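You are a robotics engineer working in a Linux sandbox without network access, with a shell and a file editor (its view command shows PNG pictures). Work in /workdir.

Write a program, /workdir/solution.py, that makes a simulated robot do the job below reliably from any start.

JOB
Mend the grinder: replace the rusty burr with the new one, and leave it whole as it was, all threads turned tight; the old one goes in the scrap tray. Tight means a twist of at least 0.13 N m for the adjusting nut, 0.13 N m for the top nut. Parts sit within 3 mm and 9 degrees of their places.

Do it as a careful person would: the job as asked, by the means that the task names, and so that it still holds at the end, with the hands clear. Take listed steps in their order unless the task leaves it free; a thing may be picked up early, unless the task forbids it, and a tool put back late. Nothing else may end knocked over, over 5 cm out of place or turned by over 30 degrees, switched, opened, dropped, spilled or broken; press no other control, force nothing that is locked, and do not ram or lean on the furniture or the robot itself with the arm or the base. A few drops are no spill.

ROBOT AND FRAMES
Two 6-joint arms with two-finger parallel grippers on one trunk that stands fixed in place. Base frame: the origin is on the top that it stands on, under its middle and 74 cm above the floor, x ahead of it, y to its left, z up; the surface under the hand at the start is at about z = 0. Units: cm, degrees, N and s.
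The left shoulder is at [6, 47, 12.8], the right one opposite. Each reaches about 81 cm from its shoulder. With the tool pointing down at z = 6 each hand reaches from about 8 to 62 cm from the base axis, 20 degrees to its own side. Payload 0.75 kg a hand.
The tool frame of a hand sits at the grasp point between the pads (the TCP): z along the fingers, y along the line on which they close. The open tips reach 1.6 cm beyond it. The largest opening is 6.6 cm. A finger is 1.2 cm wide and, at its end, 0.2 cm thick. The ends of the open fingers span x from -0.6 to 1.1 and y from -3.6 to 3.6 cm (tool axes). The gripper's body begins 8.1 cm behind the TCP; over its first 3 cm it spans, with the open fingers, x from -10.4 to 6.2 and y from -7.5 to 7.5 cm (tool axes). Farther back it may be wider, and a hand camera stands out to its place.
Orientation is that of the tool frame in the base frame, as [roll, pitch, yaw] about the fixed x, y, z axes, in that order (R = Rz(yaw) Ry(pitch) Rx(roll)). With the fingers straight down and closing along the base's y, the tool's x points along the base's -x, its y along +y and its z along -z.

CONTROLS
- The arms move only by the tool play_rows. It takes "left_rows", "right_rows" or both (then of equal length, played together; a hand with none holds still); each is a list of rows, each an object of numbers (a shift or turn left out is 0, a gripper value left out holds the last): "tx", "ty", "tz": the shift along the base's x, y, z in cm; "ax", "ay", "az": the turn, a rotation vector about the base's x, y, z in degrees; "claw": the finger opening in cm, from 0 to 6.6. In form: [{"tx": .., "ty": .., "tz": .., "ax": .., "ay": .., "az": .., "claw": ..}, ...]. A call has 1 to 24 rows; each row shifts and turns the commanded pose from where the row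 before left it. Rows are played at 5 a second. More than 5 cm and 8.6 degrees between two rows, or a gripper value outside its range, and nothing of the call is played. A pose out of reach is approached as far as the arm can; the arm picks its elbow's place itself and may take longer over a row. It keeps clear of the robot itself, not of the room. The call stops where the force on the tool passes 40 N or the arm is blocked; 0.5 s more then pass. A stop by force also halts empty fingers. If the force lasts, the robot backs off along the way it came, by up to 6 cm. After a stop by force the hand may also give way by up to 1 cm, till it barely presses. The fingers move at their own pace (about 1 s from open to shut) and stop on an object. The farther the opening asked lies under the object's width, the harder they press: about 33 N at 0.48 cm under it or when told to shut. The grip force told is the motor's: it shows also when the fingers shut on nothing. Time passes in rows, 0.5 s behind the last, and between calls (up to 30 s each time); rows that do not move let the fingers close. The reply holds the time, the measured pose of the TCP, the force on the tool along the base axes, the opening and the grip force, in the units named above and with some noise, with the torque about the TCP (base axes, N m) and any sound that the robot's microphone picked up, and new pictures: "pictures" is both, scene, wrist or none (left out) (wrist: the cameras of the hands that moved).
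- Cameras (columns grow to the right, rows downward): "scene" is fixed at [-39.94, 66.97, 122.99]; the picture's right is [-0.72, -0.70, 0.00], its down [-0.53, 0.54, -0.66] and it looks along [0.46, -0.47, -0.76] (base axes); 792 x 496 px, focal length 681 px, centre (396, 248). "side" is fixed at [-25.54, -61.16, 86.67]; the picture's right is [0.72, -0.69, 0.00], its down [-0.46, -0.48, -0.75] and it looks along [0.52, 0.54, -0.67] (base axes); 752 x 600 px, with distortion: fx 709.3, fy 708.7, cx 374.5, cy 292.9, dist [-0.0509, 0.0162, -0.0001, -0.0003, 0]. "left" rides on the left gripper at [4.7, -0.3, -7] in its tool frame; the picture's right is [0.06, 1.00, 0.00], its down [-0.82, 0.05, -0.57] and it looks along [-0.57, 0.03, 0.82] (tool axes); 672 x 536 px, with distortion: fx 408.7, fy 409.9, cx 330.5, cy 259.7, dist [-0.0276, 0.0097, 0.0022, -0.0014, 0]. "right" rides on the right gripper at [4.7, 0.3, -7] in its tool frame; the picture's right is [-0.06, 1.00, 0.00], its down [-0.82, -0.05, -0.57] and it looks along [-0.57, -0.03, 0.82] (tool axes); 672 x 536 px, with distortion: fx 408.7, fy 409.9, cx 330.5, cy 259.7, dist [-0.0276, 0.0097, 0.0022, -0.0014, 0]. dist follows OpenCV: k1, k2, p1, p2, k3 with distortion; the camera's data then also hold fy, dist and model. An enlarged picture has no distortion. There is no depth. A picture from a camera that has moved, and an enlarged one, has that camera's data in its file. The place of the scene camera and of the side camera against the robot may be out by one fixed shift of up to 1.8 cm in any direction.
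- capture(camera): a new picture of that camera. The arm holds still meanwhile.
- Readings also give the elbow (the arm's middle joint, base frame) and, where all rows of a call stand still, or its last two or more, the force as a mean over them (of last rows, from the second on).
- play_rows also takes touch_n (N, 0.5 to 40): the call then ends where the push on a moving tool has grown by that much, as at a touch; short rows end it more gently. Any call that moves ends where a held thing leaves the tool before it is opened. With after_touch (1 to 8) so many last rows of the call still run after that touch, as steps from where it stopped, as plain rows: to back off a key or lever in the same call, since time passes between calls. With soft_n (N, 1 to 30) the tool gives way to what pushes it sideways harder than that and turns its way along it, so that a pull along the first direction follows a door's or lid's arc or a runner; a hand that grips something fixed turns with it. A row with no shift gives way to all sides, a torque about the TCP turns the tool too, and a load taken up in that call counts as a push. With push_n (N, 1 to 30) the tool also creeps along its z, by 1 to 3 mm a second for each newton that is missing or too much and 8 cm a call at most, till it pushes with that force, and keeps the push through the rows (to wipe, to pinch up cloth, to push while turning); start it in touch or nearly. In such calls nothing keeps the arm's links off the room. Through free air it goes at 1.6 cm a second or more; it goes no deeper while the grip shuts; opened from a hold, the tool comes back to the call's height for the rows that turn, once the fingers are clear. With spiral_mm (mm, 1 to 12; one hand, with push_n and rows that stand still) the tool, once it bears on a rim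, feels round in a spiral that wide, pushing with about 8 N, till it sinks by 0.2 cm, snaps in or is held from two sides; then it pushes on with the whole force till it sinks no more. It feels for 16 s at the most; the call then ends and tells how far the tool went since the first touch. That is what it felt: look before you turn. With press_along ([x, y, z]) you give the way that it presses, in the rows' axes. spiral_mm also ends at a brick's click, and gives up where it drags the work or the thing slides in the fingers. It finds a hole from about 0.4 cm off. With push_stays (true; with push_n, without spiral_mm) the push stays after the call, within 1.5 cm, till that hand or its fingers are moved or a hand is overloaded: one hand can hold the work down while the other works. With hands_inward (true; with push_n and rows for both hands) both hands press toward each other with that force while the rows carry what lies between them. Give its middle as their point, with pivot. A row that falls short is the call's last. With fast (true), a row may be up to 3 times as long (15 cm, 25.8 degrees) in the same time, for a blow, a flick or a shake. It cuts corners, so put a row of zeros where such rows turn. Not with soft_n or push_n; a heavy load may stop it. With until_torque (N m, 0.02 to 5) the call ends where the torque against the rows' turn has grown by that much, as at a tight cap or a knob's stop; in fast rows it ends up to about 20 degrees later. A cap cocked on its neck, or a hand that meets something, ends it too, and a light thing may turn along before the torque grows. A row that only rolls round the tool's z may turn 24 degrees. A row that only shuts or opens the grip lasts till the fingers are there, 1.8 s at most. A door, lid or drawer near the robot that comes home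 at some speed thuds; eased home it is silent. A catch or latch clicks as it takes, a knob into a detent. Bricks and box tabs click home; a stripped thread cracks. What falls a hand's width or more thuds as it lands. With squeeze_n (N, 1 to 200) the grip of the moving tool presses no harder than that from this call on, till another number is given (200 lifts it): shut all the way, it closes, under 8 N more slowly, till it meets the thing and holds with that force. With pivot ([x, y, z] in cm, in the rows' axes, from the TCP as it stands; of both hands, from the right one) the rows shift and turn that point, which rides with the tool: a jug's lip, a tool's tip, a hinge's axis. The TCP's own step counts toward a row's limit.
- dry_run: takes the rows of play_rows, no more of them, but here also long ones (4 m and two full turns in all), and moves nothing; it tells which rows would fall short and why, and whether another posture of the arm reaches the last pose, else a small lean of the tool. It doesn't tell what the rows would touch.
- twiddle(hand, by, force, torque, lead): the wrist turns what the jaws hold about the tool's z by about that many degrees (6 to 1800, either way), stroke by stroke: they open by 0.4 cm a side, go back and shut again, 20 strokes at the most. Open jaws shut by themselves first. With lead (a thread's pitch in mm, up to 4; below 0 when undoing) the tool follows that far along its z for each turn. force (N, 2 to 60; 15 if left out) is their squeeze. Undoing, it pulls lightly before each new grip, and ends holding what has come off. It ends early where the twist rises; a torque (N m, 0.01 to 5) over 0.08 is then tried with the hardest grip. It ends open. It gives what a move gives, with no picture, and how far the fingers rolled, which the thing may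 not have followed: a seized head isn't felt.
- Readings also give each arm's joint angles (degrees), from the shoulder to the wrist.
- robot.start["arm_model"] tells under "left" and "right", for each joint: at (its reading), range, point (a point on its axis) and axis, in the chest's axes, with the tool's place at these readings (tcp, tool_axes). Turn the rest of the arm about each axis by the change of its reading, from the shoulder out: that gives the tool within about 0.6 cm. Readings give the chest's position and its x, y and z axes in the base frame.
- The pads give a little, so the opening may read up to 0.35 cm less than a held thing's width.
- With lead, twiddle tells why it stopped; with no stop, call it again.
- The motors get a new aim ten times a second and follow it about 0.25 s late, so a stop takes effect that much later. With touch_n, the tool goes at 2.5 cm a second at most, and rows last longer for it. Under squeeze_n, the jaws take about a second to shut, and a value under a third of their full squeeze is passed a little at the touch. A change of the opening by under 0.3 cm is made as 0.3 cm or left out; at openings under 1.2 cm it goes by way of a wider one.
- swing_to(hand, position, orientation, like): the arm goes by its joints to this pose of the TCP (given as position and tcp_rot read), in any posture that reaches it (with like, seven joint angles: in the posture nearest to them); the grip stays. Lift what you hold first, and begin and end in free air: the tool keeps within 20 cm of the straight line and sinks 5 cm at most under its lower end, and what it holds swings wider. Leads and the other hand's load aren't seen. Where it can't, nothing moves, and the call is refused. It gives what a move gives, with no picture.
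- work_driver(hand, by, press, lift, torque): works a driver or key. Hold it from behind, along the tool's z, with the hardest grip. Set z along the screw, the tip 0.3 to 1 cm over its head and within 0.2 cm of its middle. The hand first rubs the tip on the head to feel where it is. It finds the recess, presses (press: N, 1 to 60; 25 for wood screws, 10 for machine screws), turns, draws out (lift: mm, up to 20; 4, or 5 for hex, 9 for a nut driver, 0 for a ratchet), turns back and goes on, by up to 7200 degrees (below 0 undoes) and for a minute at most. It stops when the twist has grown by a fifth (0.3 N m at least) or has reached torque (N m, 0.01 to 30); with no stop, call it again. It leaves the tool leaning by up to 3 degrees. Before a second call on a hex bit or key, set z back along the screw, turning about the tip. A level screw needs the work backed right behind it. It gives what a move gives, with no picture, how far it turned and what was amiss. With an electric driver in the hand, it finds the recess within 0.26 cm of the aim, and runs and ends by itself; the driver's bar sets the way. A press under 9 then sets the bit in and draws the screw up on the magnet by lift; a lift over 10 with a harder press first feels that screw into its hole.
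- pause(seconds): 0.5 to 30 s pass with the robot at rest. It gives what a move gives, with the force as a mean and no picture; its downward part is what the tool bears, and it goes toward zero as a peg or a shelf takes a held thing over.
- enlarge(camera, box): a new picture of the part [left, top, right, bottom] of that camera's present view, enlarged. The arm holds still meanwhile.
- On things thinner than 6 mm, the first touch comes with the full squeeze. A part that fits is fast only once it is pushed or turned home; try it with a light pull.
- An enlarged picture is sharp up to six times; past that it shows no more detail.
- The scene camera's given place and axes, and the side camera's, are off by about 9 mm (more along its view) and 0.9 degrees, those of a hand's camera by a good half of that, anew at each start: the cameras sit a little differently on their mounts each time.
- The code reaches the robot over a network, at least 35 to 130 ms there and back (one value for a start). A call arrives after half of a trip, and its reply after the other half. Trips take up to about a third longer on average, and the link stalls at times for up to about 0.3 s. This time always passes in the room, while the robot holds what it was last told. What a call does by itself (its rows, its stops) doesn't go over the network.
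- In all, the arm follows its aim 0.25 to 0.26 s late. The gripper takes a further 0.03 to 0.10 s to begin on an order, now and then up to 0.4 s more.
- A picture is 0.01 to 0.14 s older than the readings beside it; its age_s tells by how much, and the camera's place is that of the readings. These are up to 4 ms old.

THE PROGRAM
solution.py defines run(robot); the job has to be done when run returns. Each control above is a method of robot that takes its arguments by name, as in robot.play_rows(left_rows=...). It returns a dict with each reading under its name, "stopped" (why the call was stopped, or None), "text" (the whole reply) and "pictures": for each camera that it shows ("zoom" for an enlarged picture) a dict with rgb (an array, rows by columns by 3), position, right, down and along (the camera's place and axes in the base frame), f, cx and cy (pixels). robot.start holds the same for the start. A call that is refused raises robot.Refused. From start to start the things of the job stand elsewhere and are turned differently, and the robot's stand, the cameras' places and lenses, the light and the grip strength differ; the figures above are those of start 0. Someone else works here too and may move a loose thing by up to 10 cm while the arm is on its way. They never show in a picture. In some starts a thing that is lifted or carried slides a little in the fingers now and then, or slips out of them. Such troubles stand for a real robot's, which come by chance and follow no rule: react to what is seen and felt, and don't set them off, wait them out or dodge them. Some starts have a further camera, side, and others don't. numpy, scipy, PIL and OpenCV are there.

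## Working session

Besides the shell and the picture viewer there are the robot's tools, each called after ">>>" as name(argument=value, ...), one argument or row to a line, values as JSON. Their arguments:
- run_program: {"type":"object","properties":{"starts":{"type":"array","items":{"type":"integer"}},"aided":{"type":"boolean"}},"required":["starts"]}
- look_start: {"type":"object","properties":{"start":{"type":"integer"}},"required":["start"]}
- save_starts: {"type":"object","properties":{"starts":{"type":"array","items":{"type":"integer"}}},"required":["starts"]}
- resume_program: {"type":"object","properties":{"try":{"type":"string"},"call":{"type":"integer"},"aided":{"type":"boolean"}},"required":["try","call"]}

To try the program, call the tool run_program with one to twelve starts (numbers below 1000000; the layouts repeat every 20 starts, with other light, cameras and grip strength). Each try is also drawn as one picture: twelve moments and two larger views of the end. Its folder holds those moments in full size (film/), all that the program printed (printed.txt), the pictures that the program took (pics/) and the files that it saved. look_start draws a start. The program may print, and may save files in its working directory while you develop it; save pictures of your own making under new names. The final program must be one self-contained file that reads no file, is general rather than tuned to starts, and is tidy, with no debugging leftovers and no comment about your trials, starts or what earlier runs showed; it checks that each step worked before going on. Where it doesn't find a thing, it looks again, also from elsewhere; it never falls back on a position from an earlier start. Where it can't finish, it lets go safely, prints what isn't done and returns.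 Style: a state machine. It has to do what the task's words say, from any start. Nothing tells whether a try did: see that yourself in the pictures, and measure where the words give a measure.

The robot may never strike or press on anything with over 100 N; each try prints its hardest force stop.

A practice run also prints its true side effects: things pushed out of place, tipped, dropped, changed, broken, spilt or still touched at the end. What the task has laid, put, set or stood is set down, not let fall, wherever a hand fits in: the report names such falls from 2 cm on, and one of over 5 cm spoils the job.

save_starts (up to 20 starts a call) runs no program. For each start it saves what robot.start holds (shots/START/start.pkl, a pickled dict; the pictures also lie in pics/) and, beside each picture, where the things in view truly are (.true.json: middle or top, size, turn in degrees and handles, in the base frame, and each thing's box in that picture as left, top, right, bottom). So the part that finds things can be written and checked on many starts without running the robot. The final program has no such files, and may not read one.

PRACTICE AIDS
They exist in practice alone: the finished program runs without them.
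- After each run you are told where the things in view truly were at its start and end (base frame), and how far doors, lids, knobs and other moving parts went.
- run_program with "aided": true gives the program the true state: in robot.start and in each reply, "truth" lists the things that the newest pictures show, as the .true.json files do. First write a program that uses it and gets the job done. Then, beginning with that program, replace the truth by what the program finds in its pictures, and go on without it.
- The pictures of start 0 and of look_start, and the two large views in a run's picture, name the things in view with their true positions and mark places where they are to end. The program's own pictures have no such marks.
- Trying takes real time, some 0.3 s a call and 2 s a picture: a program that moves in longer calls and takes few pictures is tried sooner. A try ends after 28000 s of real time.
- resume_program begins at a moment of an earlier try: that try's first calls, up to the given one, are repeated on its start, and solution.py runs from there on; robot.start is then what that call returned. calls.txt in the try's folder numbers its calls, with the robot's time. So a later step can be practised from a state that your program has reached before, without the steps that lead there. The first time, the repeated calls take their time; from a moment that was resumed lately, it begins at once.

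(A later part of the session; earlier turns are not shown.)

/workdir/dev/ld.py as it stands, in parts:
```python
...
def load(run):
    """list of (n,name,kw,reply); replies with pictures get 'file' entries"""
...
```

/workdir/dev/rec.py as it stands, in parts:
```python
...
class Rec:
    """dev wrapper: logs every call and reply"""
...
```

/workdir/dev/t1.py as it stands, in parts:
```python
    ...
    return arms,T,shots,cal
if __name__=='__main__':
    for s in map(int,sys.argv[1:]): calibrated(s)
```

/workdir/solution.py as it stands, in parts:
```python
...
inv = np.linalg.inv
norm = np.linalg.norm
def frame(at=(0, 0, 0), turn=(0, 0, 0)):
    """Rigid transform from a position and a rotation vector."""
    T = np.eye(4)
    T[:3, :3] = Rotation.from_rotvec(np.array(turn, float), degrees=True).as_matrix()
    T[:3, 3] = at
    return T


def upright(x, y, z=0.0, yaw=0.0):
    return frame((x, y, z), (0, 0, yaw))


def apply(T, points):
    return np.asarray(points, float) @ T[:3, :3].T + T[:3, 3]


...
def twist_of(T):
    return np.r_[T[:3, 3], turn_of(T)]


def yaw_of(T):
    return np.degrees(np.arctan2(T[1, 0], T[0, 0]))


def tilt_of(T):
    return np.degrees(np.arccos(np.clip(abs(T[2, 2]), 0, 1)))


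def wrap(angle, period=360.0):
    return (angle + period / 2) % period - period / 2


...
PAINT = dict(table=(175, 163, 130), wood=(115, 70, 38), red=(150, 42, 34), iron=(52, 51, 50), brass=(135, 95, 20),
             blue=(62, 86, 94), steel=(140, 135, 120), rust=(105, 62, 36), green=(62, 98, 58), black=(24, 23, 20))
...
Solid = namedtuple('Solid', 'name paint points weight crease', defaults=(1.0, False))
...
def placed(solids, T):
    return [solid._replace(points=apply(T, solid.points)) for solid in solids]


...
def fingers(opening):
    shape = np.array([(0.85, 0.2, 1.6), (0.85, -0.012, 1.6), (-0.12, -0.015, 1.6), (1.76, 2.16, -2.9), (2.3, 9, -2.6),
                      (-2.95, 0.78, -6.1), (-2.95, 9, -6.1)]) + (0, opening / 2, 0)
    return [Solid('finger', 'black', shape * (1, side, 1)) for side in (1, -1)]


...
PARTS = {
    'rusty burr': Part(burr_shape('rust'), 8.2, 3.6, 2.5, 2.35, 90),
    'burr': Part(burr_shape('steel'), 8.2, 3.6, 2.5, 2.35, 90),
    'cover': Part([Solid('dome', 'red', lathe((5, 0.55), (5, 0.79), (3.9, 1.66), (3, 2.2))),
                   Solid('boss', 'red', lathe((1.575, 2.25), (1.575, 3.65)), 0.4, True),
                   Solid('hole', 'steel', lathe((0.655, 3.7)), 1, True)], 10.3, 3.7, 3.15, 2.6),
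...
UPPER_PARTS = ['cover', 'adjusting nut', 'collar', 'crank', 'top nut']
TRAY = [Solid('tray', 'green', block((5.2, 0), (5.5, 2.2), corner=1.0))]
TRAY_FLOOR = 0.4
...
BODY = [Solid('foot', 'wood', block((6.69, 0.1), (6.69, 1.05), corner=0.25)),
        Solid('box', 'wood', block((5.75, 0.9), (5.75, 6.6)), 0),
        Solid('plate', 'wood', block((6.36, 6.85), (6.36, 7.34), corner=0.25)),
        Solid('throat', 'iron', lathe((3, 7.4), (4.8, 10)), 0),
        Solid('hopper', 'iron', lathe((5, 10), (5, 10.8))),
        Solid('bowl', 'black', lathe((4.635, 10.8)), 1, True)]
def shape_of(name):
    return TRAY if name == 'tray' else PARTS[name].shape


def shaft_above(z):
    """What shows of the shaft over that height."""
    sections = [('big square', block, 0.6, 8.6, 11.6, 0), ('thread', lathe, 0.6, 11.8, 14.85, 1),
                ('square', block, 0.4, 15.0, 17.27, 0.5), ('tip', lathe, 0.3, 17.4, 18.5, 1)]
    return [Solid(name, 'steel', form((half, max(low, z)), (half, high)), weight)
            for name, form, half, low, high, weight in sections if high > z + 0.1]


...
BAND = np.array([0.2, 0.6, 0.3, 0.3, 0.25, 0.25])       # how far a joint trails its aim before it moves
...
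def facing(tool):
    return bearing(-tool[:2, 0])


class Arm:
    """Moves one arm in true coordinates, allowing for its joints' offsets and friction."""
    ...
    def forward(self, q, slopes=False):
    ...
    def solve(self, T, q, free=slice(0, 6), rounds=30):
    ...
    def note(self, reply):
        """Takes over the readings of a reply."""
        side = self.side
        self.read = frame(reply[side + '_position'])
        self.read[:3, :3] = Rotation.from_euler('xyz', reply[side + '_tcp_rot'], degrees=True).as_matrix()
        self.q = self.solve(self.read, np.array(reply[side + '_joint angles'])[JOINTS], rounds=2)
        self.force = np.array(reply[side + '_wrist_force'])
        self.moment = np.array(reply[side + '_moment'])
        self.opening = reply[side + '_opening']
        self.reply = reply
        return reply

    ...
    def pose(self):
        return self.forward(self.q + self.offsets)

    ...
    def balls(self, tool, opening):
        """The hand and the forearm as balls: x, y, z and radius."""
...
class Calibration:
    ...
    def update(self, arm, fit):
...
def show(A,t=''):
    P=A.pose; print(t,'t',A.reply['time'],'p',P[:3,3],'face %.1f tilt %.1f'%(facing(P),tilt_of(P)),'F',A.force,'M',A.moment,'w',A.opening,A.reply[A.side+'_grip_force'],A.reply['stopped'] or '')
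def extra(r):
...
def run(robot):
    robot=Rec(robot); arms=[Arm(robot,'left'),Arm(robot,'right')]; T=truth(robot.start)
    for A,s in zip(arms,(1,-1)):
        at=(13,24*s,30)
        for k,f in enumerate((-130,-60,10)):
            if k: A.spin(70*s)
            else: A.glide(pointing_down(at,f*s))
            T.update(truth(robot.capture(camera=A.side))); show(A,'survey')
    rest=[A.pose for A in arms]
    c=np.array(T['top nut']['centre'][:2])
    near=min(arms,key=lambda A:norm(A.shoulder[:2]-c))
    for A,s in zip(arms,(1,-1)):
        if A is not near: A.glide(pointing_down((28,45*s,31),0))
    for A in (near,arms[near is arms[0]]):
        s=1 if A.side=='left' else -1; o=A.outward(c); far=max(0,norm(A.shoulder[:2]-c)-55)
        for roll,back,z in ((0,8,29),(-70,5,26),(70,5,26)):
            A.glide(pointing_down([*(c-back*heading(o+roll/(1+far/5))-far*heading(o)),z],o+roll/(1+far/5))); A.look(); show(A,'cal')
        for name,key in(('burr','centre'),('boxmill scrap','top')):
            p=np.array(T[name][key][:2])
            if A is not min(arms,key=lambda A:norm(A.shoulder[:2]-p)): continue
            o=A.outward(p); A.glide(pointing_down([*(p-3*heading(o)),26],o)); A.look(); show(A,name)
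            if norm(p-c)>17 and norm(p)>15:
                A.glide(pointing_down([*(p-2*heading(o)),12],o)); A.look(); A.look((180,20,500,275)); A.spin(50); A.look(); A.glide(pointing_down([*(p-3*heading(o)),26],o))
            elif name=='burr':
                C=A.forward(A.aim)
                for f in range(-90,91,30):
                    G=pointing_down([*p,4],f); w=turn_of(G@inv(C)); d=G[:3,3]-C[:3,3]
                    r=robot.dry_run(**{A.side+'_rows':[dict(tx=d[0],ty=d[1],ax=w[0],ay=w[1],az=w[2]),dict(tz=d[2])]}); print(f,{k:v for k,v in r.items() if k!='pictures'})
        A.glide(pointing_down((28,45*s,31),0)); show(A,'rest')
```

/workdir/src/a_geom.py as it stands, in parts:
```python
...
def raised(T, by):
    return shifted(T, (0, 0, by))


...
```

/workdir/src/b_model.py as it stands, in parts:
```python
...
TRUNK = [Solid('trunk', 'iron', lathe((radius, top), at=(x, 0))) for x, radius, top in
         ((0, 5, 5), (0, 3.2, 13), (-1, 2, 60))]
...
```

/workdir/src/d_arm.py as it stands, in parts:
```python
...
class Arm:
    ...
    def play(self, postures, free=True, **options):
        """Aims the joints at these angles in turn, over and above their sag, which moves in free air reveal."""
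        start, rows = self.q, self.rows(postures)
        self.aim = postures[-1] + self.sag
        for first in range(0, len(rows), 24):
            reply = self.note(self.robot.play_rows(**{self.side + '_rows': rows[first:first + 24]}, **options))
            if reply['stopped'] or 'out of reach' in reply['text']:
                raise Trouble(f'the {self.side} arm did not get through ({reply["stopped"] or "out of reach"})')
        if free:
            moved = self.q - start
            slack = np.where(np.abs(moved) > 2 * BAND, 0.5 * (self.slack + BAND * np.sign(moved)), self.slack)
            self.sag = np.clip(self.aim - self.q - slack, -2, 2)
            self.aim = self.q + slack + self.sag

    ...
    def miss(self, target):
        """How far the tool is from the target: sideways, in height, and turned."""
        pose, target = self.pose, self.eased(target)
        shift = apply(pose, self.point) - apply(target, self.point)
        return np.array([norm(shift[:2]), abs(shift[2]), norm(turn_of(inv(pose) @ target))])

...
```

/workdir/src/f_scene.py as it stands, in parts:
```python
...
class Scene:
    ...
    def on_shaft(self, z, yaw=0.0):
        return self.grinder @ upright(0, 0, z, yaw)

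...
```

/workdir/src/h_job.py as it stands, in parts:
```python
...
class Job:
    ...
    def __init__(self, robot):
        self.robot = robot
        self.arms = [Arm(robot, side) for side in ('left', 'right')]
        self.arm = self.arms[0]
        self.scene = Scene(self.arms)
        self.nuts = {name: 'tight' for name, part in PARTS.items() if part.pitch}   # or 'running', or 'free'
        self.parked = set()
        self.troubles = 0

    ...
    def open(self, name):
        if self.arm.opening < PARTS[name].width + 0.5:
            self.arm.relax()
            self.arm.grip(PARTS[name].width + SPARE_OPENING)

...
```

```bash
cd /workdir && cat > dev/build.sh <<'E'
#!/bin/bash
# build.sh [dev files to append]
cd /workdir
python - "$@" <<'P'
import glob,sys
parts=[open(f).read().strip('\n') for f in sorted(glob.glob('src/*.py'))]+[open(f'dev/{n}.py').read() for n in sys.argv[1:]]
open('solution.py','w').write('\n\n\n'.join(parts).rstrip('\n')+'\n')
P
python -m py_compile solution.py
E
chmod +x dev/build.sh
cat > dev/mock.py <<'E'
"""cheap offline stand-in for the robot: python dev/mock.py START"""
import sys,glob,json,pickle,time,os
os.environ['OMP_NUM_THREADS']=os.environ['OPENBLAS_NUM_THREADS']='1'
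exec('\n'.join(open(f).read() for f in sorted(glob.glob('/workdir/src/*.py'))))
cv2.setNumThreads(1); np.set_printoptions(precision=2,suppress=True,linewidth=200)
class Mock:
    class Refused(Exception): pass
    def __init__(s,n):
        s.start=pickle.load(open(f'/workdir/shots/{n}/start.pkl','rb')); s.rng=np.random.default_rng(n); T={}
        for f in glob.glob(f'/workdir/shots/{n}/pics/*.true.json'): T.update({t['name']:t for t in json.load(open(f))['things']})
        s.G=upright(*T['top nut']['centre'][:2],0,T['grinder']['yaw'])
        s.P={k:s.G@upright(0,0,PARTS[k].seat) for k in ['rusty burr',*UPPER_PARTS]}
        s.P['burr']=upright(*T['burr']['centre'][:2],0,T['burr']['yaw']); s.P['tray']=upright(*T['boxmill scrap']['top'][:2],0,T['boxmill scrap']['yaw'])
        l=T.get('leaflet',dict(centre=[55,25],yaw=-90)); s.L=upright(*l['centre'][:2],0,l['yaw'])
        s.leaf=Solid('leaf','white',apply(s.L,[(x,y,z) for x in(-21,21) for y,z in((-9.6,0),(9.6,0),(2,26.5))])); PAINT['white']=(200,200,195)
        s.leafpts=apply(s.L,[(x,-9.6+11.6*t,26.5*t) for x in np.linspace(-21,21,22) for t in np.linspace(0,1,14)])
        s.A={k:Arm(s,k) for k in('left','right')}; s.t=0; s.calls=0; s.pics=0; s.held=None; s.tw=0; s.warned=set(); s.wind={}
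        for a in s.A.values():
            a.offsets=s.rng.normal(0,[.8,1,1.3,2,1.7,2.5]); a.nominal=a.mount; a.mount=a.mount@frame(s.rng.normal(0,.3,3),s.rng.normal(0,.3,3)); a.cmd=a.forward(a.aim); a.f=0; a.gf=0
    def axis(s,k): return norm((s.P[k]-s.G)[:2,3])<1
    def floor(s,k):
        p=inv(s.G)@s.P[k]; e=norm(p[:2,3]); part=PARTS[k]
        if e<1: return part.seat+part.thread if e<.12 and (not part.period or abs(wrap(yaw_of(p),90))<6) or p[2,3]<part.seat+part.thread+.5 else part.seat+part.thread+1.2
        return TRAY_FLOOR*(norm((s.P[k]-s.P['tray'])[:2,3])<5)
    def warn(s,k,t):
        if k not in s.warned: s.warned.add(k); print('   !!',k,t,'t=%.0f'%s.t)
    def reply(s,**x):
        r=dict(time=s.t,stopped=None,text='',pictures={}); s.calls+=1
        for k,a in s.A.items():
            T=a.forward(a.q); r.update({k+'_position':T[:3,3].tolist(),k+'_tcp_rot':Rotation.from_matrix(T[:3,:3]).as_euler('xyz',degrees=True).tolist(),k+'_joint angles':np.insert(a.q,2,0).tolist(),
              k+'_wrist_force':[0,0,a.f],k+'_moment':[0,0,s.tw],k+'_opening':a.opening,k+'_grip_force':a.gf})
        return {**r,**x}
    def step(s,a,w):
        a.cmd=a.cmd.copy(); a.cmd[:3,:3]=frame(turn=[w.get(k,0) for k in('ax','ay','az')])[:3,:3]@a.cmd[:3,:3]; a.cmd[:3,3]+=[w.get(k,0) for k in('tx','ty','tz')]
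        a.aim=a.solve(a.cmd,a.aim)
        return norm(twist_of(inv(a.cmd)@a.forward(a.aim)))<.05 and np.all((a.aim>a.limits[:,0])&(a.aim<a.limits[:,1]))
    def play_rows(s,left_rows=None,right_rows=None,**o):
        a=s.A['left' if left_rows else 'right']; rows=left_rows or right_rows; assert len(rows)<=24; s.t+=.5+.2*len(rows); s.tw=0
        for w in rows:
            if not s.step(a,w): return s.reply(text='out of reach')
            before=a.pose; a.q=np.clip(a.q,a.aim-BAND,a.aim+BAND); a.f=0
            if 'claw' in w:
                s.t+=1; a.opening=w['claw']; a.gf=0
                if s.held and s.held[0] is a:
                    k=s.held[1]; s.held=None
                    if k not in s.wind:
                        z=s.floor(k); d=s.P[k][2,3]-z; s.P[k]=upright(*s.P[k][:2,3],z,yaw_of(s.P[k]))
                        if d>.3: print('   !! fall',k,d)
                    if s.axis(k): s.P[k][:2,3]=s.G[:2,3]
                if w['claw']==0:
                    a.gf=33; p=apply(a.pose,(.25,0,1.55))
                    for k,part in PARTS.items():
                        d=apply(inv(s.P[k]),p)
                        if norm(d[:2])<.8 and part.tips-.35<d[2]<part.tips+.5:
                            a.opening=part.width-.1; s.held=(a,k,inv(a.pose)@s.P[k])
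                            if part.pitch and s.axis(k) and s.P[k][2,3]<part.seat+part.thread-.001: s.wind.setdefault(k,(s.P[k][2,3]-part.seat)/part.pitch*360)
            if s.held and s.held[0] is a:
                k=s.held[1]; part=PARTS[k]; turn=wrap(facing(a.pose)-facing(before))
                if part.pitch and s.axis(k) and turn<-8 and s.P[k][2,3]<part.seat+part.thread+.05: s.wind.setdefault(k,part.thread/part.pitch*360)
                if k in s.wind:
                    s.wind[k]+=turn; s.tw=.04-.01*min(s.wind[k],0); s.P[k]=s.G@upright(0,0,part.seat+np.clip(s.wind[k]/360*part.pitch,0,part.thread))
                    if s.wind[k]>part.thread/part.pitch*360: del s.wind[k]; s.held=(a,k,inv(a.pose)@s.P[k])
                else:
                    P=a.pose@s.held[2]; s.P[k]=np.c_[P[:,:3],np.r_[P[:2,3],s.P[k][2:,3]]]; z=s.floor(k); d=z-P[2,3]
                    if d>0 and turn<8: a.f=50*d; a.q=a.solve(raised(a.pose,d),a.q+a.offsets)-a.offsets
                    s.P[k]=a.pose@s.held[2]
            B=a.balls(a.pose,a.opening); gap=(norm(B[:,None,:3]-s.leafpts,axis=2).min(1)-B[:,3]).min()
            if s.held and s.held[0] is a: gap=min(gap,cKDTree(s.leafpts).query(np.concatenate([x.points for x in placed(shape_of(s.held[1]),s.P[s.held[1]])]))[0].min())
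            if gap<1.5: s.warn('leaflet %d'%gap,a.pose[:3,3])
            C=[b.balls(b.pose,b.opening) for b in s.A.values() if b is not a][0]; gap=(norm(B[:,None,:3]-C[:,:3],axis=2)-B[:,3:]-C[:,3]).min()
            if gap<2: s.warn('arms %d'%gap,a.pose[:3,3])
        return s.reply()
    def dry_run(s,left_rows=None,right_rows=None):
        a=copy(s.A['left' if left_rows else 'right']); ok=all(s.step(a,w) for w in left_rows or right_rows)
        return dict(text='ok' if ok else 'would fall short')
    def swing_to(s,hand,**k): a=s.A[hand]; a.aim=a.q.copy(); a.cmd=a.forward(a.q); return s.reply()
    def capture(s,camera,box=None):
        a=s.A[camera]; k=1 if box is None else 672/(box[2]-box[0]); o=np.array(box[:2] if box else(0,0)); s.pics+=1
        f=a.lens.f*k; c=(a.lens.centre+.5-o)*k; C=inv(a.camera); im=np.zeros((536,672,3),np.uint8); im[:]=PAINT['table']
        st={n:s.P[n][2,3] for n in sorted(PARTS,key=lambda n:s.P[n][2,3]) if s.axis(n)}; top=max([0]+[z+PARTS[n].height for n,z in st.items() if z<18.5])
        g=placed(BODY+shaft_above(0),s.G); cur=[]
        for n,z in st.items(): g+=placed(PARTS[n].shape,s.P[n])+(placed(shaft_above(z+PARTS[n].height),s.G) if n!='top nut' else [])
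        bodies=[[s.leaf],placed(TRAY,s.P['tray'])]+[placed(PARTS[n].shape,s.P[n]) for n in PARTS if n not in st and s.P[n][2,3]<3]+[TRUNK[:2],g]
        bodies+=[placed(PARTS[n].shape,s.P[n]) for n in PARTS if n not in st and s.P[n][2,3]>=3]+[placed(fingers(a.opening),a.pose)]
        for b in bodies:
            for x in b:
                p=apply(C,x.points)
                if p[:,2].max()<.5: continue
                u=cv2.convexHull((f*p[:,:2]/np.maximum(p[:,2:],.3)+c-.5).clip(-2e4,2e4).astype(np.float32))[:,0]
                sh=dict(face=1.35,hole=.55,boss=1.3,plate=1.2,box=.8).get(x.name,1)
                cv2.fillConvexPoly(im,np.round(u*16).astype(np.int32),[min(255,v*sh) for v in PAINT[x.paint]],cv2.LINE_8,4)
        im=cv2.GaussianBlur(im,(0,0),.8); R=a.forward(a.q)@a.nominal; s.last=im
        return s.reply(pictures={'zoom' if box else camera:dict(rgb=im,f=f,cx=c[0],cy=c[1],position=R[:3,3],right=R[:3,0],down=R[:3,1],along=R[:3,2])})
    enlarge=capture
    def errors(s,k): return s.P[k]
if __name__=='__main__':
    M=Mock(int(sys.argv[1])); J=Job(M); t0=time.time()
    for n in 'survey search inspect unscrew lift_off fit_on screw_on park scrap pick_up recover take_stock give_up'.split():
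        def w(f=getattr(J,n),n=n):
            t=time.process_time(); h=J.scene.held
            try: return f()
            except Trouble: cv2.imwrite(f'/workdir/v/mock{sys.argv[1]}_{J.troubles}.png',M.last[:,:,::-1]); raise
            finally:
                k=h or J.scene.held or J.scene.top
                print('%-9s %-5s %-13s t=%4.0f cpu=%4.1f'%(n,J.arm.side,k,M.t,time.process_time()-t),M.P[k][:3,3] if k else '','roll %.0f tilt %.0f'%(J.arm.roll,tilt_of(J.arm.pose)),flush=True)
        setattr(J,n,w)
    J.run(); print('END calls',M.calls,'pics',M.pics,'sim %.0f'%M.t,'real %.0f'%(time.time()-t0),'troubles',J.troubles,{k:round(v) for k,v in M.wind.items()})
E
timeout 550 python dev/mock.py 3 2>&1 | tail -50
```

```text
survey    left  top nut       t=  46 cpu=39.7 [27.5 11.1 17.4] roll 77 tilt 0
unscrew   left  top nut       t= 146 cpu= 1.9 [27.5 11.1 18. ] roll 0 tilt 0
lift_off  left  top nut       t= 154 cpu= 0.4 [27.5  11.1  19.58] roll -0 tilt 0
park      left  top nut       t= 169 cpu= 0.7 [12.2  13.83  0.  ] roll -10 tilt 0
lift_off  left  crank         t= 188 cpu= 0.8 [27.49 11.11 19.59] roll -45 tilt 0
park      left  crank         t= 205 cpu= 1.3 [30.24 25.97  0.  ] roll 86 tilt 0
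lift_off  left  collar        t= 228 cpu= 0.9 [27.49 11.11 19.57] roll -0 tilt 0
park      left  collar        t= 243 cpu= 2.0 [ 2.13 13.79  0.  ] roll 52 tilt 0
unscrew   left  adjusting nut t= 362 cpu= 2.3 [27.5 11.1 15.1] roll -0 tilt 0
lift_off  left  adjusting nut t= 374 cpu= 0.6 [27.49 11.11 19.6 ] roll -0 tilt 0
park      left  adjusting nut t= 388 cpu= 1.2 [14.19 23.82  0.  ] roll -19 tilt 0
lift_off  left  cover         t= 420 cpu= 1.0 [27.48 11.13 19.62] roll -0 tilt 0
park      left  cover         t= 435 cpu= 1.0 [22.24 33.93  0.  ] roll -6 tilt 0
lift_off  left  rusty burr    t= 472 cpu= 1.4 [27.48 11.13 19.57] roll -0 tilt 0
park      left  rusty burr    t= 486 cpu= 1.0 [14.26 -0.14  0.  ] roll -9 tilt 0
pick_up   right rusty burr    t= 506 cpu= 5.2 [14.26 -0.14  2.99] roll -6 tilt 0
scrap     right rusty burr    t= 522 cpu= 0.5 [30.55 -9.06  0.4 ] roll 2 tilt 0
pick_up   left  burr          t= 542 cpu= 3.1 [ 12.9  -10.     3.07] roll 8 tilt 0
fit_on    left  burr          t= 577 cpu= 1.1 [27.5 11.1  8.2] roll -0 tilt 0
pick_up   left  cover         t= 591 cpu= 1.3 [22.23 33.94  3.03] roll -6 tilt 0
fit_on    left  cover         t= 623 cpu= 0.7 [27.5 11.1 10.3] roll -0 tilt 0
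pick_up   left  adjusting nut t= 637 cpu= 0.8 [14.19 23.83  3.03] roll 11 tilt 0
fit_on    left  adjusting nut t= 657 cpu= 0.7 [27.5 11.1 15.1] roll -0 tilt 0
screw_on  left  adjusting nut t= 800 cpu= 2.2 [27.5 11.1 14. ] roll 132 tilt 0
pick_up   left  collar        t= 818 cpu= 2.7 [ 2.13 13.8   3.02] roll 53 tilt 0
fit_on    left  collar        t= 838 cpu= 0.7 [27.5 11.1 15.1] roll 1 tilt 0
pick_up   left  crank         t= 853 cpu= 1.9 [30.24 25.97  3.02] roll 86 tilt 0
fit_on    left  crank         t= 873 cpu= 0.9 [27.5 11.1 16. ] roll -45 tilt 0
pick_up   left  top nut       t= 887 cpu= 1.3 [12.2  13.84  3.02] roll -9 tilt 0
fit_on    left  top nut       t= 899 cpu= 0.6 [27.5 11.1 18. ] roll -1 tilt 0
screw_on  left  top nut       t=1025 cpu= 2.0 [27.5 11.1 17.4] roll -96 tilt 0
inspect   right top nut       t=1036 cpu= 0.6 [27.5 11.1 17.4] roll -0 tilt 0
The grinder is whole with its new burr, both nuts are tight, and the rusty burr is in the tray.
END calls 1030 pics 175 sim 1040 real 85 troubles 0 {'adjusting nut': -21, 'top nut': -24}
```

```bash
cd /workdir && cat > dev/trace.py <<'E'
# ---- dev tracing (not part of the final program)
import sys as _sys
np.set_printoptions(precision=2,suppress=True,linewidth=250)
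_N={'cover':'hopper cover','collar':'locking collar','crank':'grinder crank','tray':'boxmill scrap'}
class _T: job=None; fits=[]; f=None; pic=0
def _truth(name):
    for _,_,_,r in _T.job.robot.log[::-1]:
        if r.get('truth'):
            for t in r['truth']:
                if t['name']==_N.get(name,name): return 'T[%s z%s y%s t%s]'%(t.get('centre',t.get('top'))[:2],t.get('foot_top_z',[0])[0],t['yaw'],t.get('tilt'))
            return 'T[unseen]'
    return ''
def _log(*a):
    print('%4d %4.0f'%(_T.job.robot.n,_T.job.arm.reply['time']),*a,file=_T.f,flush=True)
_best=best
def best(fits,least=8):
    f=_best(fits,least); _T.fits.append(f); return f
def _sup(k): return ' '.join('%.2f/%d'%(f.support,len(f.hit)) if f else '-' for f in _T.fits[k:])
def _wrap(cls,name,before,after):
    f=getattr(cls,name)
    def g(self,*a,**k):
        del _T.fits[:-40]; mark=object(); n0=_T.job.robot.n; b=before(self,*a,**k); keep=_T.fits; _T.fits=[]; r='RAISED'
        try: r=f(self,*a,**k); return r
        finally: _log(after(self,r,b,n0,*a,**k),_sup(0)); _T.fits=keep
    setattr(cls,name,g)
_no=lambda *a,**k:None
def _pz(T): return '%s y%.0f t%.1f'%(T[:3,3],yaw_of(T),tilt_of(T))
def _forces(arm,n0,key='_wrist_force',i=2,fmt='%.0f'): return ' '.join(fmt%r[arm.side+key][i] for n,_,_,r in _T.job.robot.log[n0+1:] if arm.side+key in r)
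for _n in 'survey search inspect unscrew lift_off fit_on screw_on park scrap pick_up recover take_stock give_up'.split():
    def _b(s,n=_n): _log('==',n,s.scene.held or (s.due if n=='pick_up' else s.scene.top)); return s.scene.held
    _wrap(Job,_n,_b,lambda s,r,b,n0,n=_n:'-- %s %s %s grinder %s %s'%(n,s.arm.side,repr(_sys.exc_info()[1]) if r=='RAISED' else '',s.scene.calibration.state[24:],_truth('grinder')))
_wrap(Arm,'creep',_no,lambda s,r,b,n0,t,*a,**k:'  creep %s to %.2f miss %s Fz %s Fxy %s'%(r,apply(s.pose,s.point)[2],s.miss(t),_forces(s,n0),s.force[:2]))
_wrap(Arm,'settle',_no,lambda s,r,b,n0,t,*a,**k:'  settle n%d miss %s'%(_T.job.robot.n-n0,s.miss(t)))
_wrap(Arm,'allows',_no,lambda s,r,b,n0,t:'  allows %s %s'%(r,t[:3,3]))
_wrap(Job,'close',_no,lambda s,r,b,n0,name:'  close w%.2f g%.0f F%s roll %.0f'%(s.arm.opening,s.arm.reply[s.arm.side+'_grip_force'],s.arm.force,s.arm.roll))
_wrap(Job,'tighten',_no,lambda s,r,b,n0,idle:'  tighten %s idle %.2f Mz %s'%(r,idle,_forces(s.arm,n0,'_moment',2,'%.2f')))
_wrap(Scene,'sight',lambda s,a,**k:inv(a.camera)@s.on_shaft(17),lambda s,r,b,n0,a,**k:'  sight d%s'%twist_of(inv(b)@inv(a.camera)@s.on_shaft(17)))
_wrap(Scene,'calibrate',_no,lambda s,r,b,n0,a,first:'  cal %s %s %s'%(a.side,a.offsets,s.calibration.state[24:]))
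_wrap(Scene,'fit_mount',_no,lambda s,r,b,n0,a,sh:'  mount')
_wrap(Scene,'gauge',_no,lambda s,r,b,n0,a:'  gauge %s %s %.2f %s'%(s.top,r,s.stack[s.top],_truth(s.top)))
_wrap(Scene,'rise',_no,lambda s,r,b,n0,a,m:'  rise %s %s %s'%(r if r=='RAISED' else round(r,2),_truth('grinder'),_truth(s.held)))
_wrap(Scene,'spot',lambda s,n,*a:s.lying[n],lambda s,r,b,n0,n,sh,reach,sup:'  spot %s r%d %s %s d%s %s'%(n,reach,r,_pz(s.lying[n]),twist_of(inv(b)@s.lying[n])[[0,1,2,5]],_truth(n)))
_wrap(Scene,'measure_hold',lambda s,a,**k:a.hold,lambda s,r,b,n0,a,**k:'  hold%s d%s on %s %s'%('!'*len(k),twist_of(inv(b)@a.hold),_pz(inv(s.grinder)@a.pose@a.hold),_truth(s.held)))
def run(robot):
    _T.f=open('log.txt','w'); _T.job=Job(Rec(robot)); _T.job.run()
E
cat > dev/allmock.sh <<'E'
cd /workdir; mkdir -p v/mock
for s in "$@"; do echo $s; done | xargs -P2 -I{} sh -c 'timeout 900 python dev/mock.py {} > v/mock/{}.txt 2>&1'
E
(bash dev/allmock.sh 0 8 13 14 4 7 16 17 1 2 5 6 9 10 11 12 15 18 19 > /dev/null 2>&1 &) ; sleep 500; for f in v/mock/*.txt; do echo "== $f"; grep -h "Trouble\|!!\|END\|Error\|Not done\|burr " $f | cut -c1-110; done
```

```text
== v/mock/0.txt
   !! leaflet 1 [42.28  4.02 20.27] t=428
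   !! leaflet 0 [42.28  4.01  8.76] t=428
   !! leaflet -1 [42.35  3.93  5.07] t=431
lift_off  left  rusty burr    t= 476 cpu= 1.3 [16.19  7.64 19.58] roll -2 tilt 0
park      left  rusty burr    t= 489 cpu= 1.3 [26.18 -4.06  0.  ] roll -7 tilt 0
pick_up   right rusty burr    t= 509 cpu= 5.1 [26.18 -4.07  3.  ] roll -65 tilt 0
scrap     right rusty burr    t= 525 cpu= 0.6 [ 14.93 -13.25   0.4 ] roll -15 tilt 0
pick_up   left  burr          t= 544 cpu= 3.3 [11.8  -3.29  3.01] roll 21 tilt 0
fit_on    left  burr          t= 579 cpu= 0.8 [16.2  7.6  8.2] roll -17 tilt 0
The grinder is whole with its new burr, both nuts are tight, and the rusty burr is in the tray.
END calls 1034 pics 175 sim 1044 real 119 troubles 0 {'adjusting nut': -21, 'top nut': -24}
== v/mock/13.txt
lift_off  right rusty burr    t= 482 cpu= 1.8 [ 13.99 -11.74  19.58] roll 1 tilt 0
scrap     right rusty burr    t= 497 cpu= 0.6 [ 29.11 -27.     0.4 ] roll -1 tilt 0
pick_up   right burr          t= 511 cpu= 2.2 [ 39.06 -13.94   2.76] roll -1 tilt 0
fit_on    right burr          t= 546 cpu= 1.3 [ 14.  -11.7   8.2] roll -14 tilt 0
The grinder is whole with its new burr, both nuts are tight, and the rusty burr is in the tray.
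END calls 999 pics 170 sim 1008 real 125 troubles 0 {'adjusting nut': -21, 'top nut': -24}
== v/mock/14.txt
lift_off  left  rusty burr    t= 469 cpu= 1.8 [21.88 15.23 19.56] roll -8 tilt 0
scrap     left  rusty burr    t= 473 cpu= 0.8 [22.52 -4.86 11.87] roll -6 tilt 0
Trouble: the tray is not where it was.
recover   left  rusty burr    t= 480 cpu= 0.1 [22.75 -5.61 19.95] roll -6 tilt 11
take_stock right rusty burr    t= 489 cpu= 0.3 [24.88 42.08 28.1 ] roll -26 tilt 3
search    right rusty burr    t= 492 cpu= 5.6 [24.88 42.08 28.1 ] roll 1 tilt 0
scrap     left  rusty burr    t= 500 cpu= 0.8 [22.53 -4.67 11.88] roll -6 tilt 0
Trouble: the tray is not where it was.
recover   left  rusty burr    t= 506 cpu= 0.1 [22.76 -5.37 19.95] roll -6 tilt 10
take_stock right rusty burr    t= 516 cpu= 0.3 [24.87 42.1  28.09] roll 28 tilt 3
search    right rusty burr    t= 519 cpu= 5.9 [24.87 42.1  28.09] roll 1 tilt 0
scrap     left  rusty burr    t= 527 cpu= 0.8 [22.52 -4.7  11.88] roll -6 tilt 0
Trouble: the tray is not where it was.
recover   left  rusty burr    t= 533 cpu= 0.1 [22.75 -5.4  19.95] roll -6 tilt 10
take_stock right rusty burr    t= 542 cpu= 0.2 [24.86 42.09 28.09] roll 1 tilt 0
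search    right rusty burr    t= 545 cpu= 5.7 [24.86 42.09 28.09] roll 1 tilt 0
scrap     left  rusty burr    t= 553 cpu= 0.9 [22.52 -4.69 11.88] roll -6 tilt 0
Trouble: the tray is not where it was.
recover   left  rusty burr    t= 559 cpu= 0.1 [22.74 -5.39 19.96] roll -6 tilt 10
take_stock right rusty burr    t= 568 cpu= 0.3 [24.86 42.09 28.09] roll -26 tilt 3
search    right rusty burr    t= 571 cpu= 5.8 [24.86 42.09 28.09] roll 1 tilt 0
scrap     left  rusty burr    t= 579 cpu= 0.8 [22.52 -4.7  11.89] roll -6 tilt 0
Trouble: the tray is not where it was.
recover   left  rusty burr    t= 586 cpu= 0.1 [22.74 -5.41 19.96] roll -6 tilt 10
take_stock right rusty burr    t= 595 cpu= 0.3 [24.85 42.08 28.08] roll 28 tilt 3
search    right rusty burr    t= 598 cpu= 5.5 [24.85 42.08 28.08] roll 1 tilt 0
scrap     left  rusty burr    t= 606 cpu= 0.8 [22.51 -4.7  11.89] roll -6 tilt 0
Trouble: the tray is not where it was.
recover   left  rusty burr    t= 613 cpu= 0.1 [22.74 -5.41 19.96] roll -6 tilt 10
take_stock right rusty burr    t= 622 cpu= 0.3 [24.85 42.08 28.08] roll 1 tilt 0
search    right rusty burr    t= 624 cpu= 5.7 [24.85 42.08 28.08] roll 1 tilt 0
scrap     left  rusty burr    t= 632 cpu= 0.8 [22.52 -4.72 11.89] roll -6 tilt 0
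Trouble: the tray is not where it was.
recover   left  rusty burr    t= 639 cpu= 0.1 [22.76 -5.46 19.97] roll -6 tilt 11
take_stock right rusty burr    t= 648 cpu= 0.3 [24.85 42.08 28.08] roll -26 tilt 3
search    right rusty burr    t= 651 cpu= 5.5 [24.85 42.08 28.08] roll 1 tilt 0
scrap     left  rusty burr    t= 659 cpu= 0.8 [22.52 -4.71 11.89] roll -6 tilt 0
Trouble: the tray is not where it was.
recover   left  rusty burr    t= 665 cpu= 0.1 [22.75 -5.45 19.97] roll -6 tilt 11
take_stock right rusty burr    t= 675 cpu= 0.3 [24.84 42.08 28.08] roll 28 tilt 3
search    right rusty burr    t= 678 cpu= 5.8 [24.84 42.08 28.08] roll 1 tilt 0
scrap     left  rusty burr    t= 686 cpu= 0.8 [22.51 -4.71 11.89] roll -6 tilt 0
Trouble: the tray is not where it was.
recover   left  rusty burr    t= 692 cpu= 0.1 [22.75 -5.45 19.97] roll -6 tilt 11
take_stock right rusty burr    t= 701 cpu= 0.3 [24.84 42.08 28.08] roll 1 tilt 0
search    right rusty burr    t= 704 cpu= 5.8 [24.84 42.08 28.08] roll 1 tilt 0
scrap     left  rusty burr    t= 712 cpu= 0.8 [22.5  -4.73 11.89] roll -6 tilt 0
Trouble: the tray is not where it was.
recover   left  rusty burr    t= 718 cpu= 0.1 [22.74 -5.47 19.97] roll -6 tilt 11
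take_stock right rusty burr    t= 727 cpu= 0.3 [24.84 42.08 28.08] roll -26 tilt 3
search    right rusty burr    t= 730 cpu= 5.6 [24.84 42.08 28.08] roll 1 tilt 0
scrap     left  rusty burr    t= 738 cpu= 0.7 [22.5  -4.73 11.89] roll -6 tilt 0
Trouble: the tray is not where it was.
recover   left  rusty burr    t= 745 cpu= 0.1 [22.74 -5.47 19.97] roll -6 tilt 11
take_stock right rusty burr    t= 754 cpu= 0.2 [24.84 42.08 28.08] roll 28 tilt 3
search    right rusty burr    t= 757 cpu= 5.3 [24.84 42.08 28.08] roll 1 tilt 0
scrap     left  rusty burr    t= 766 cpu= 0.8 [22.5  -4.73 11.89] roll -6 tilt 0
Trouble: the tray is not where it was.
recover   left  rusty burr    t= 772 cpu= 0.1 [22.73 -5.47 19.97] roll -6 tilt 11
take_stock right rusty burr    t= 781 cpu= 0.3 [24.84 42.08 28.08] roll 1 tilt 0
search    right rusty burr    t= 783 cpu= 5.8 [24.84 42.08 28.08] roll 1 tilt 0
scrap     left  rusty burr    t= 791 cpu= 0.8 [22.51 -4.72 11.89] roll -6 tilt 0
Trouble: the tray is not where it was.
recover   left  rusty burr    t= 798 cpu= 0.1 [22.74 -5.46 19.97] roll -6 tilt 11
take_stock right rusty burr    t= 807 cpu= 0.3 [24.84 42.08 28.08] roll -26 tilt 3
search    right rusty burr    t= 810 cpu= 5.6 [24.84 42.08 28.08] roll 1 tilt 0
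scrap     left  rusty burr    t= 818 cpu= 0.8 [22.5  -4.74 11.89] roll -6 tilt 0
Trouble: the tray is not where it was.
recover   left  rusty burr    t= 824 cpu= 0.1 [22.74 -5.48 19.97] roll -6 tilt 11
take_stock right rusty burr    t= 834 cpu= 0.3 [24.84 42.08 28.08] roll 28 tilt 3
search    right rusty burr    t= 837 cpu= 5.5 [24.84 42.08 28.08] roll 1 tilt 0
scrap     left  rusty burr    t= 845 cpu= 0.9 [22.5  -4.73 11.89] roll -6 tilt 0
Trouble: the tray is not where it was.
recover   left  rusty burr    t= 851 cpu= 0.1 [22.73 -5.47 19.97] roll -6 tilt 11
take_stock right rusty burr    t= 860 cpu= 0.3 [24.84 42.08 28.08] roll 1 tilt 0
search    right rusty burr    t= 863 cpu= 5.7 [24.84 42.08 28.08] roll 1 tilt 0
scrap     left  rusty burr    t= 871 cpu= 0.8 [22.51 -4.75 11.89] roll -6 tilt 0
Trouble: the tray is not where it was.
recover   left  rusty burr    t= 877 cpu= 0.1 [22.75 -5.49 19.97] roll -6 tilt 11
take_stock right rusty burr    t= 886 cpu= 0.3 [24.84 42.08 28.08] roll -26 tilt 3
search    right rusty burr    t= 889 cpu= 5.6 [24.84 42.08 28.08] roll 1 tilt 0
scrap     left  rusty burr    t= 897 cpu= 0.8 [22.5  -4.73 11.89] roll -6 tilt 0
Trouble: the tray is not where it was.
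recover   left  rusty burr    t= 904 cpu= 0.1 [22.73 -5.47 19.97] roll -6 tilt 11
take_stock right rusty burr    t= 913 cpu= 0.3 [24.84 42.08 28.08] roll 28 tilt 3
search    right rusty burr    t= 916 cpu= 5.7 [24.84 42.08 28.08] roll 1 tilt 0
scrap     left  rusty burr    t= 925 cpu= 0.8 [22.5  -4.72 11.89] roll -6 tilt 0
Trouble: the tray is not where it was.
recover   left  rusty burr    t= 931 cpu= 0.1 [22.73 -5.46 19.97] roll -6 tilt 11
take_stock right rusty burr    t= 940 cpu= 0.3 [24.84 42.08 28.08] roll 1 tilt 0
search    right rusty burr    t= 942 cpu= 5.6 [24.84 42.08 28.08] roll 1 tilt 0
scrap     left  rusty burr    t= 950 cpu= 0.9 [22.49 -4.74 11.89] roll -6 tilt 0
Trouble: the tray is not where it was.
recover   left  rusty burr    t= 957 cpu= 0.1 [22.73 -5.48 19.97] roll -6 tilt 11
take_stock right rusty burr    t= 966 cpu= 0.3 [24.84 42.08 28.08] roll -26 tilt 3
search    right rusty burr    t= 969 cpu= 5.8 [24.84 42.08 28.08] roll 1 tilt 0
scrap     left  rusty burr    t= 977 cpu= 0.8 [22.49 -4.76 11.89] roll -6 tilt 0
Trouble: the tray is not where it was.
recover   left  rusty burr    t= 983 cpu= 0.1 [22.73 -5.5  19.97] roll -6 tilt 11
take_stock right rusty burr    t= 993 cpu= 0.3 [24.84 42.08 28.08] roll 28 tilt 3
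search    right rusty burr    t= 996 cpu= 5.6 [24.84 42.08 28.08] roll 1 tilt 0
scrap     left  rusty burr    t=1004 cpu= 0.8 [22.49 -4.74 11.89] roll -6 tilt 0
Trouble: the tray is not where it was.
recover   left  rusty burr    t=1011 cpu= 0.1 [22.72 -5.48 19.97] roll -6 tilt 11
park      left  rusty burr    t=1023 cpu= 1.4 [20.28 -4.02  0.4 ] roll 11 tilt 0
Not done: the burr is not on the grinder; the cover is not on the grinder; the adjusting nut is not on the gri
give_up   right rusty burr    t=1029 cpu= 1.7 [20.28 -4.02  0.4 ] roll -14 tilt 0
END calls 899 pics 143 sim 1029 real 182 troubles 21 {}
== v/mock/16.txt
lift_off  left  rusty burr    t= 476 cpu= 1.3 [17.59  4.74 19.56] roll 6 tilt 0
park      left  rusty burr    t= 490 cpu= 3.3 [  8.1  -10.05   0.  ] roll -16 tilt 0
pick_up   right rusty burr    t= 513 cpu= 4.7 [  8.1  -10.06   3.  ] roll -12 tilt 0
scrap     right rusty burr    t= 529 cpu= 1.8 [ 30.   -19.98   0.4 ] roll -4 tilt 0
pick_up   right burr          t= 542 cpu= 2.6 [ 14.6  -17.81   3.  ] roll 10 tilt 8
fit_on    right burr          t= 577 cpu= 0.8 [17.6  4.7  8.2] roll 3 tilt 8
== v/mock/17.txt
== v/mock/4.txt
lift_off  left  rusty burr    t= 473 cpu= 1.3 [21.29 10.93 19.58] roll 5 tilt 0
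park      left  rusty burr    t= 487 cpu= 2.7 [18.2  -4.04  0.  ] roll -13 tilt 0
pick_up   right rusty burr    t= 509 cpu= 4.4 [18.19 -4.05  3.  ] roll 49 tilt 0
scrap     right rusty burr    t= 525 cpu= 0.6 [ 16.91 -16.06   0.4 ] roll -8 tilt 0
pick_up   left  burr          t= 545 cpu= 3.3 [ 9.1  -4.19  3.  ] roll 16 tilt 0
fit_on    left  burr          t= 580 cpu= 1.2 [21.3 10.9  8.2] roll -25 tilt 0
The grinder is whole with its new burr, both nuts are tight, and the rusty burr is in the tray.
END calls 1032 pics 175 sim 1043 real 124 troubles 0 {'adjusting nut': -21, 'top nut': -24}
== v/mock/7.txt
lift_off  left  rusty burr    t= 477 cpu= 1.3 [16.69  0.93 19.56] roll 8 tilt 0
park      left  rusty burr    t= 491 cpu= 1.6 [33.96 -0.06  0.  ] roll -13 tilt 0
   !! leaflet 1 [34.13 -0.02  7.34] t=505
   !! leaflet 0 [34.2  -0.02  6.16] t=505
pick_up   right rusty burr    t= 511 cpu= 4.2 [33.95 -0.07  3.  ] roll -45 tilt 0
scrap     right rusty burr    t= 528 cpu= 1.6 [ 30.03 -19.95   0.4 ] roll 10 tilt 0
pick_up   right burr          t= 541 cpu= 3.0 [ 17.   -19.61   3.01] roll 11 tilt 0
fit_on    right burr          t= 576 cpu= 1.2 [16.7  0.9  8.2] roll 0 tilt 0
The grinder is whole with its new burr, both nuts are tight, and the rusty burr is in the tray.
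END calls 1034 pics 175 sim 1044 real 122 troubles 0 {'adjusting nut': -21, 'top nut': -24}
== v/mock/8.txt
lift_off  right rusty burr    t= 473 cpu= 1.8 [34.49 -3.61 19.56] roll 3 tilt 4
scrap     right rusty burr    t= 488 cpu= 0.6 [ 34.99 -19.98   0.4 ] roll -10 tilt 4
pick_up   right burr          t= 504 cpu= 2.8 [ 24.2 -15.9   3. ] roll -20 tilt 4
fit_on    right burr          t= 540 cpu= 0.8 [34.5 -3.6  8.2] roll 18 tilt 4
The grinder is whole with its new burr, both nuts are tight, and the rusty burr is in the tray.
END calls 995 pics 171 sim 996 real 107 troubles 0 {'adjusting nut': -21, 'top nut': -24}
```

```bash
cd /workdir && pkill -f allmock; pkill xargs; pkill -f mock.py; python - <<'E'
import cv2,numpy as np
cv2.imwrite('v/a.jpg',cv2.resize(cv2.imread('v/mock14_0.png'),None,fx=.7,fy=.7))
E
```

```text
(no output)
```

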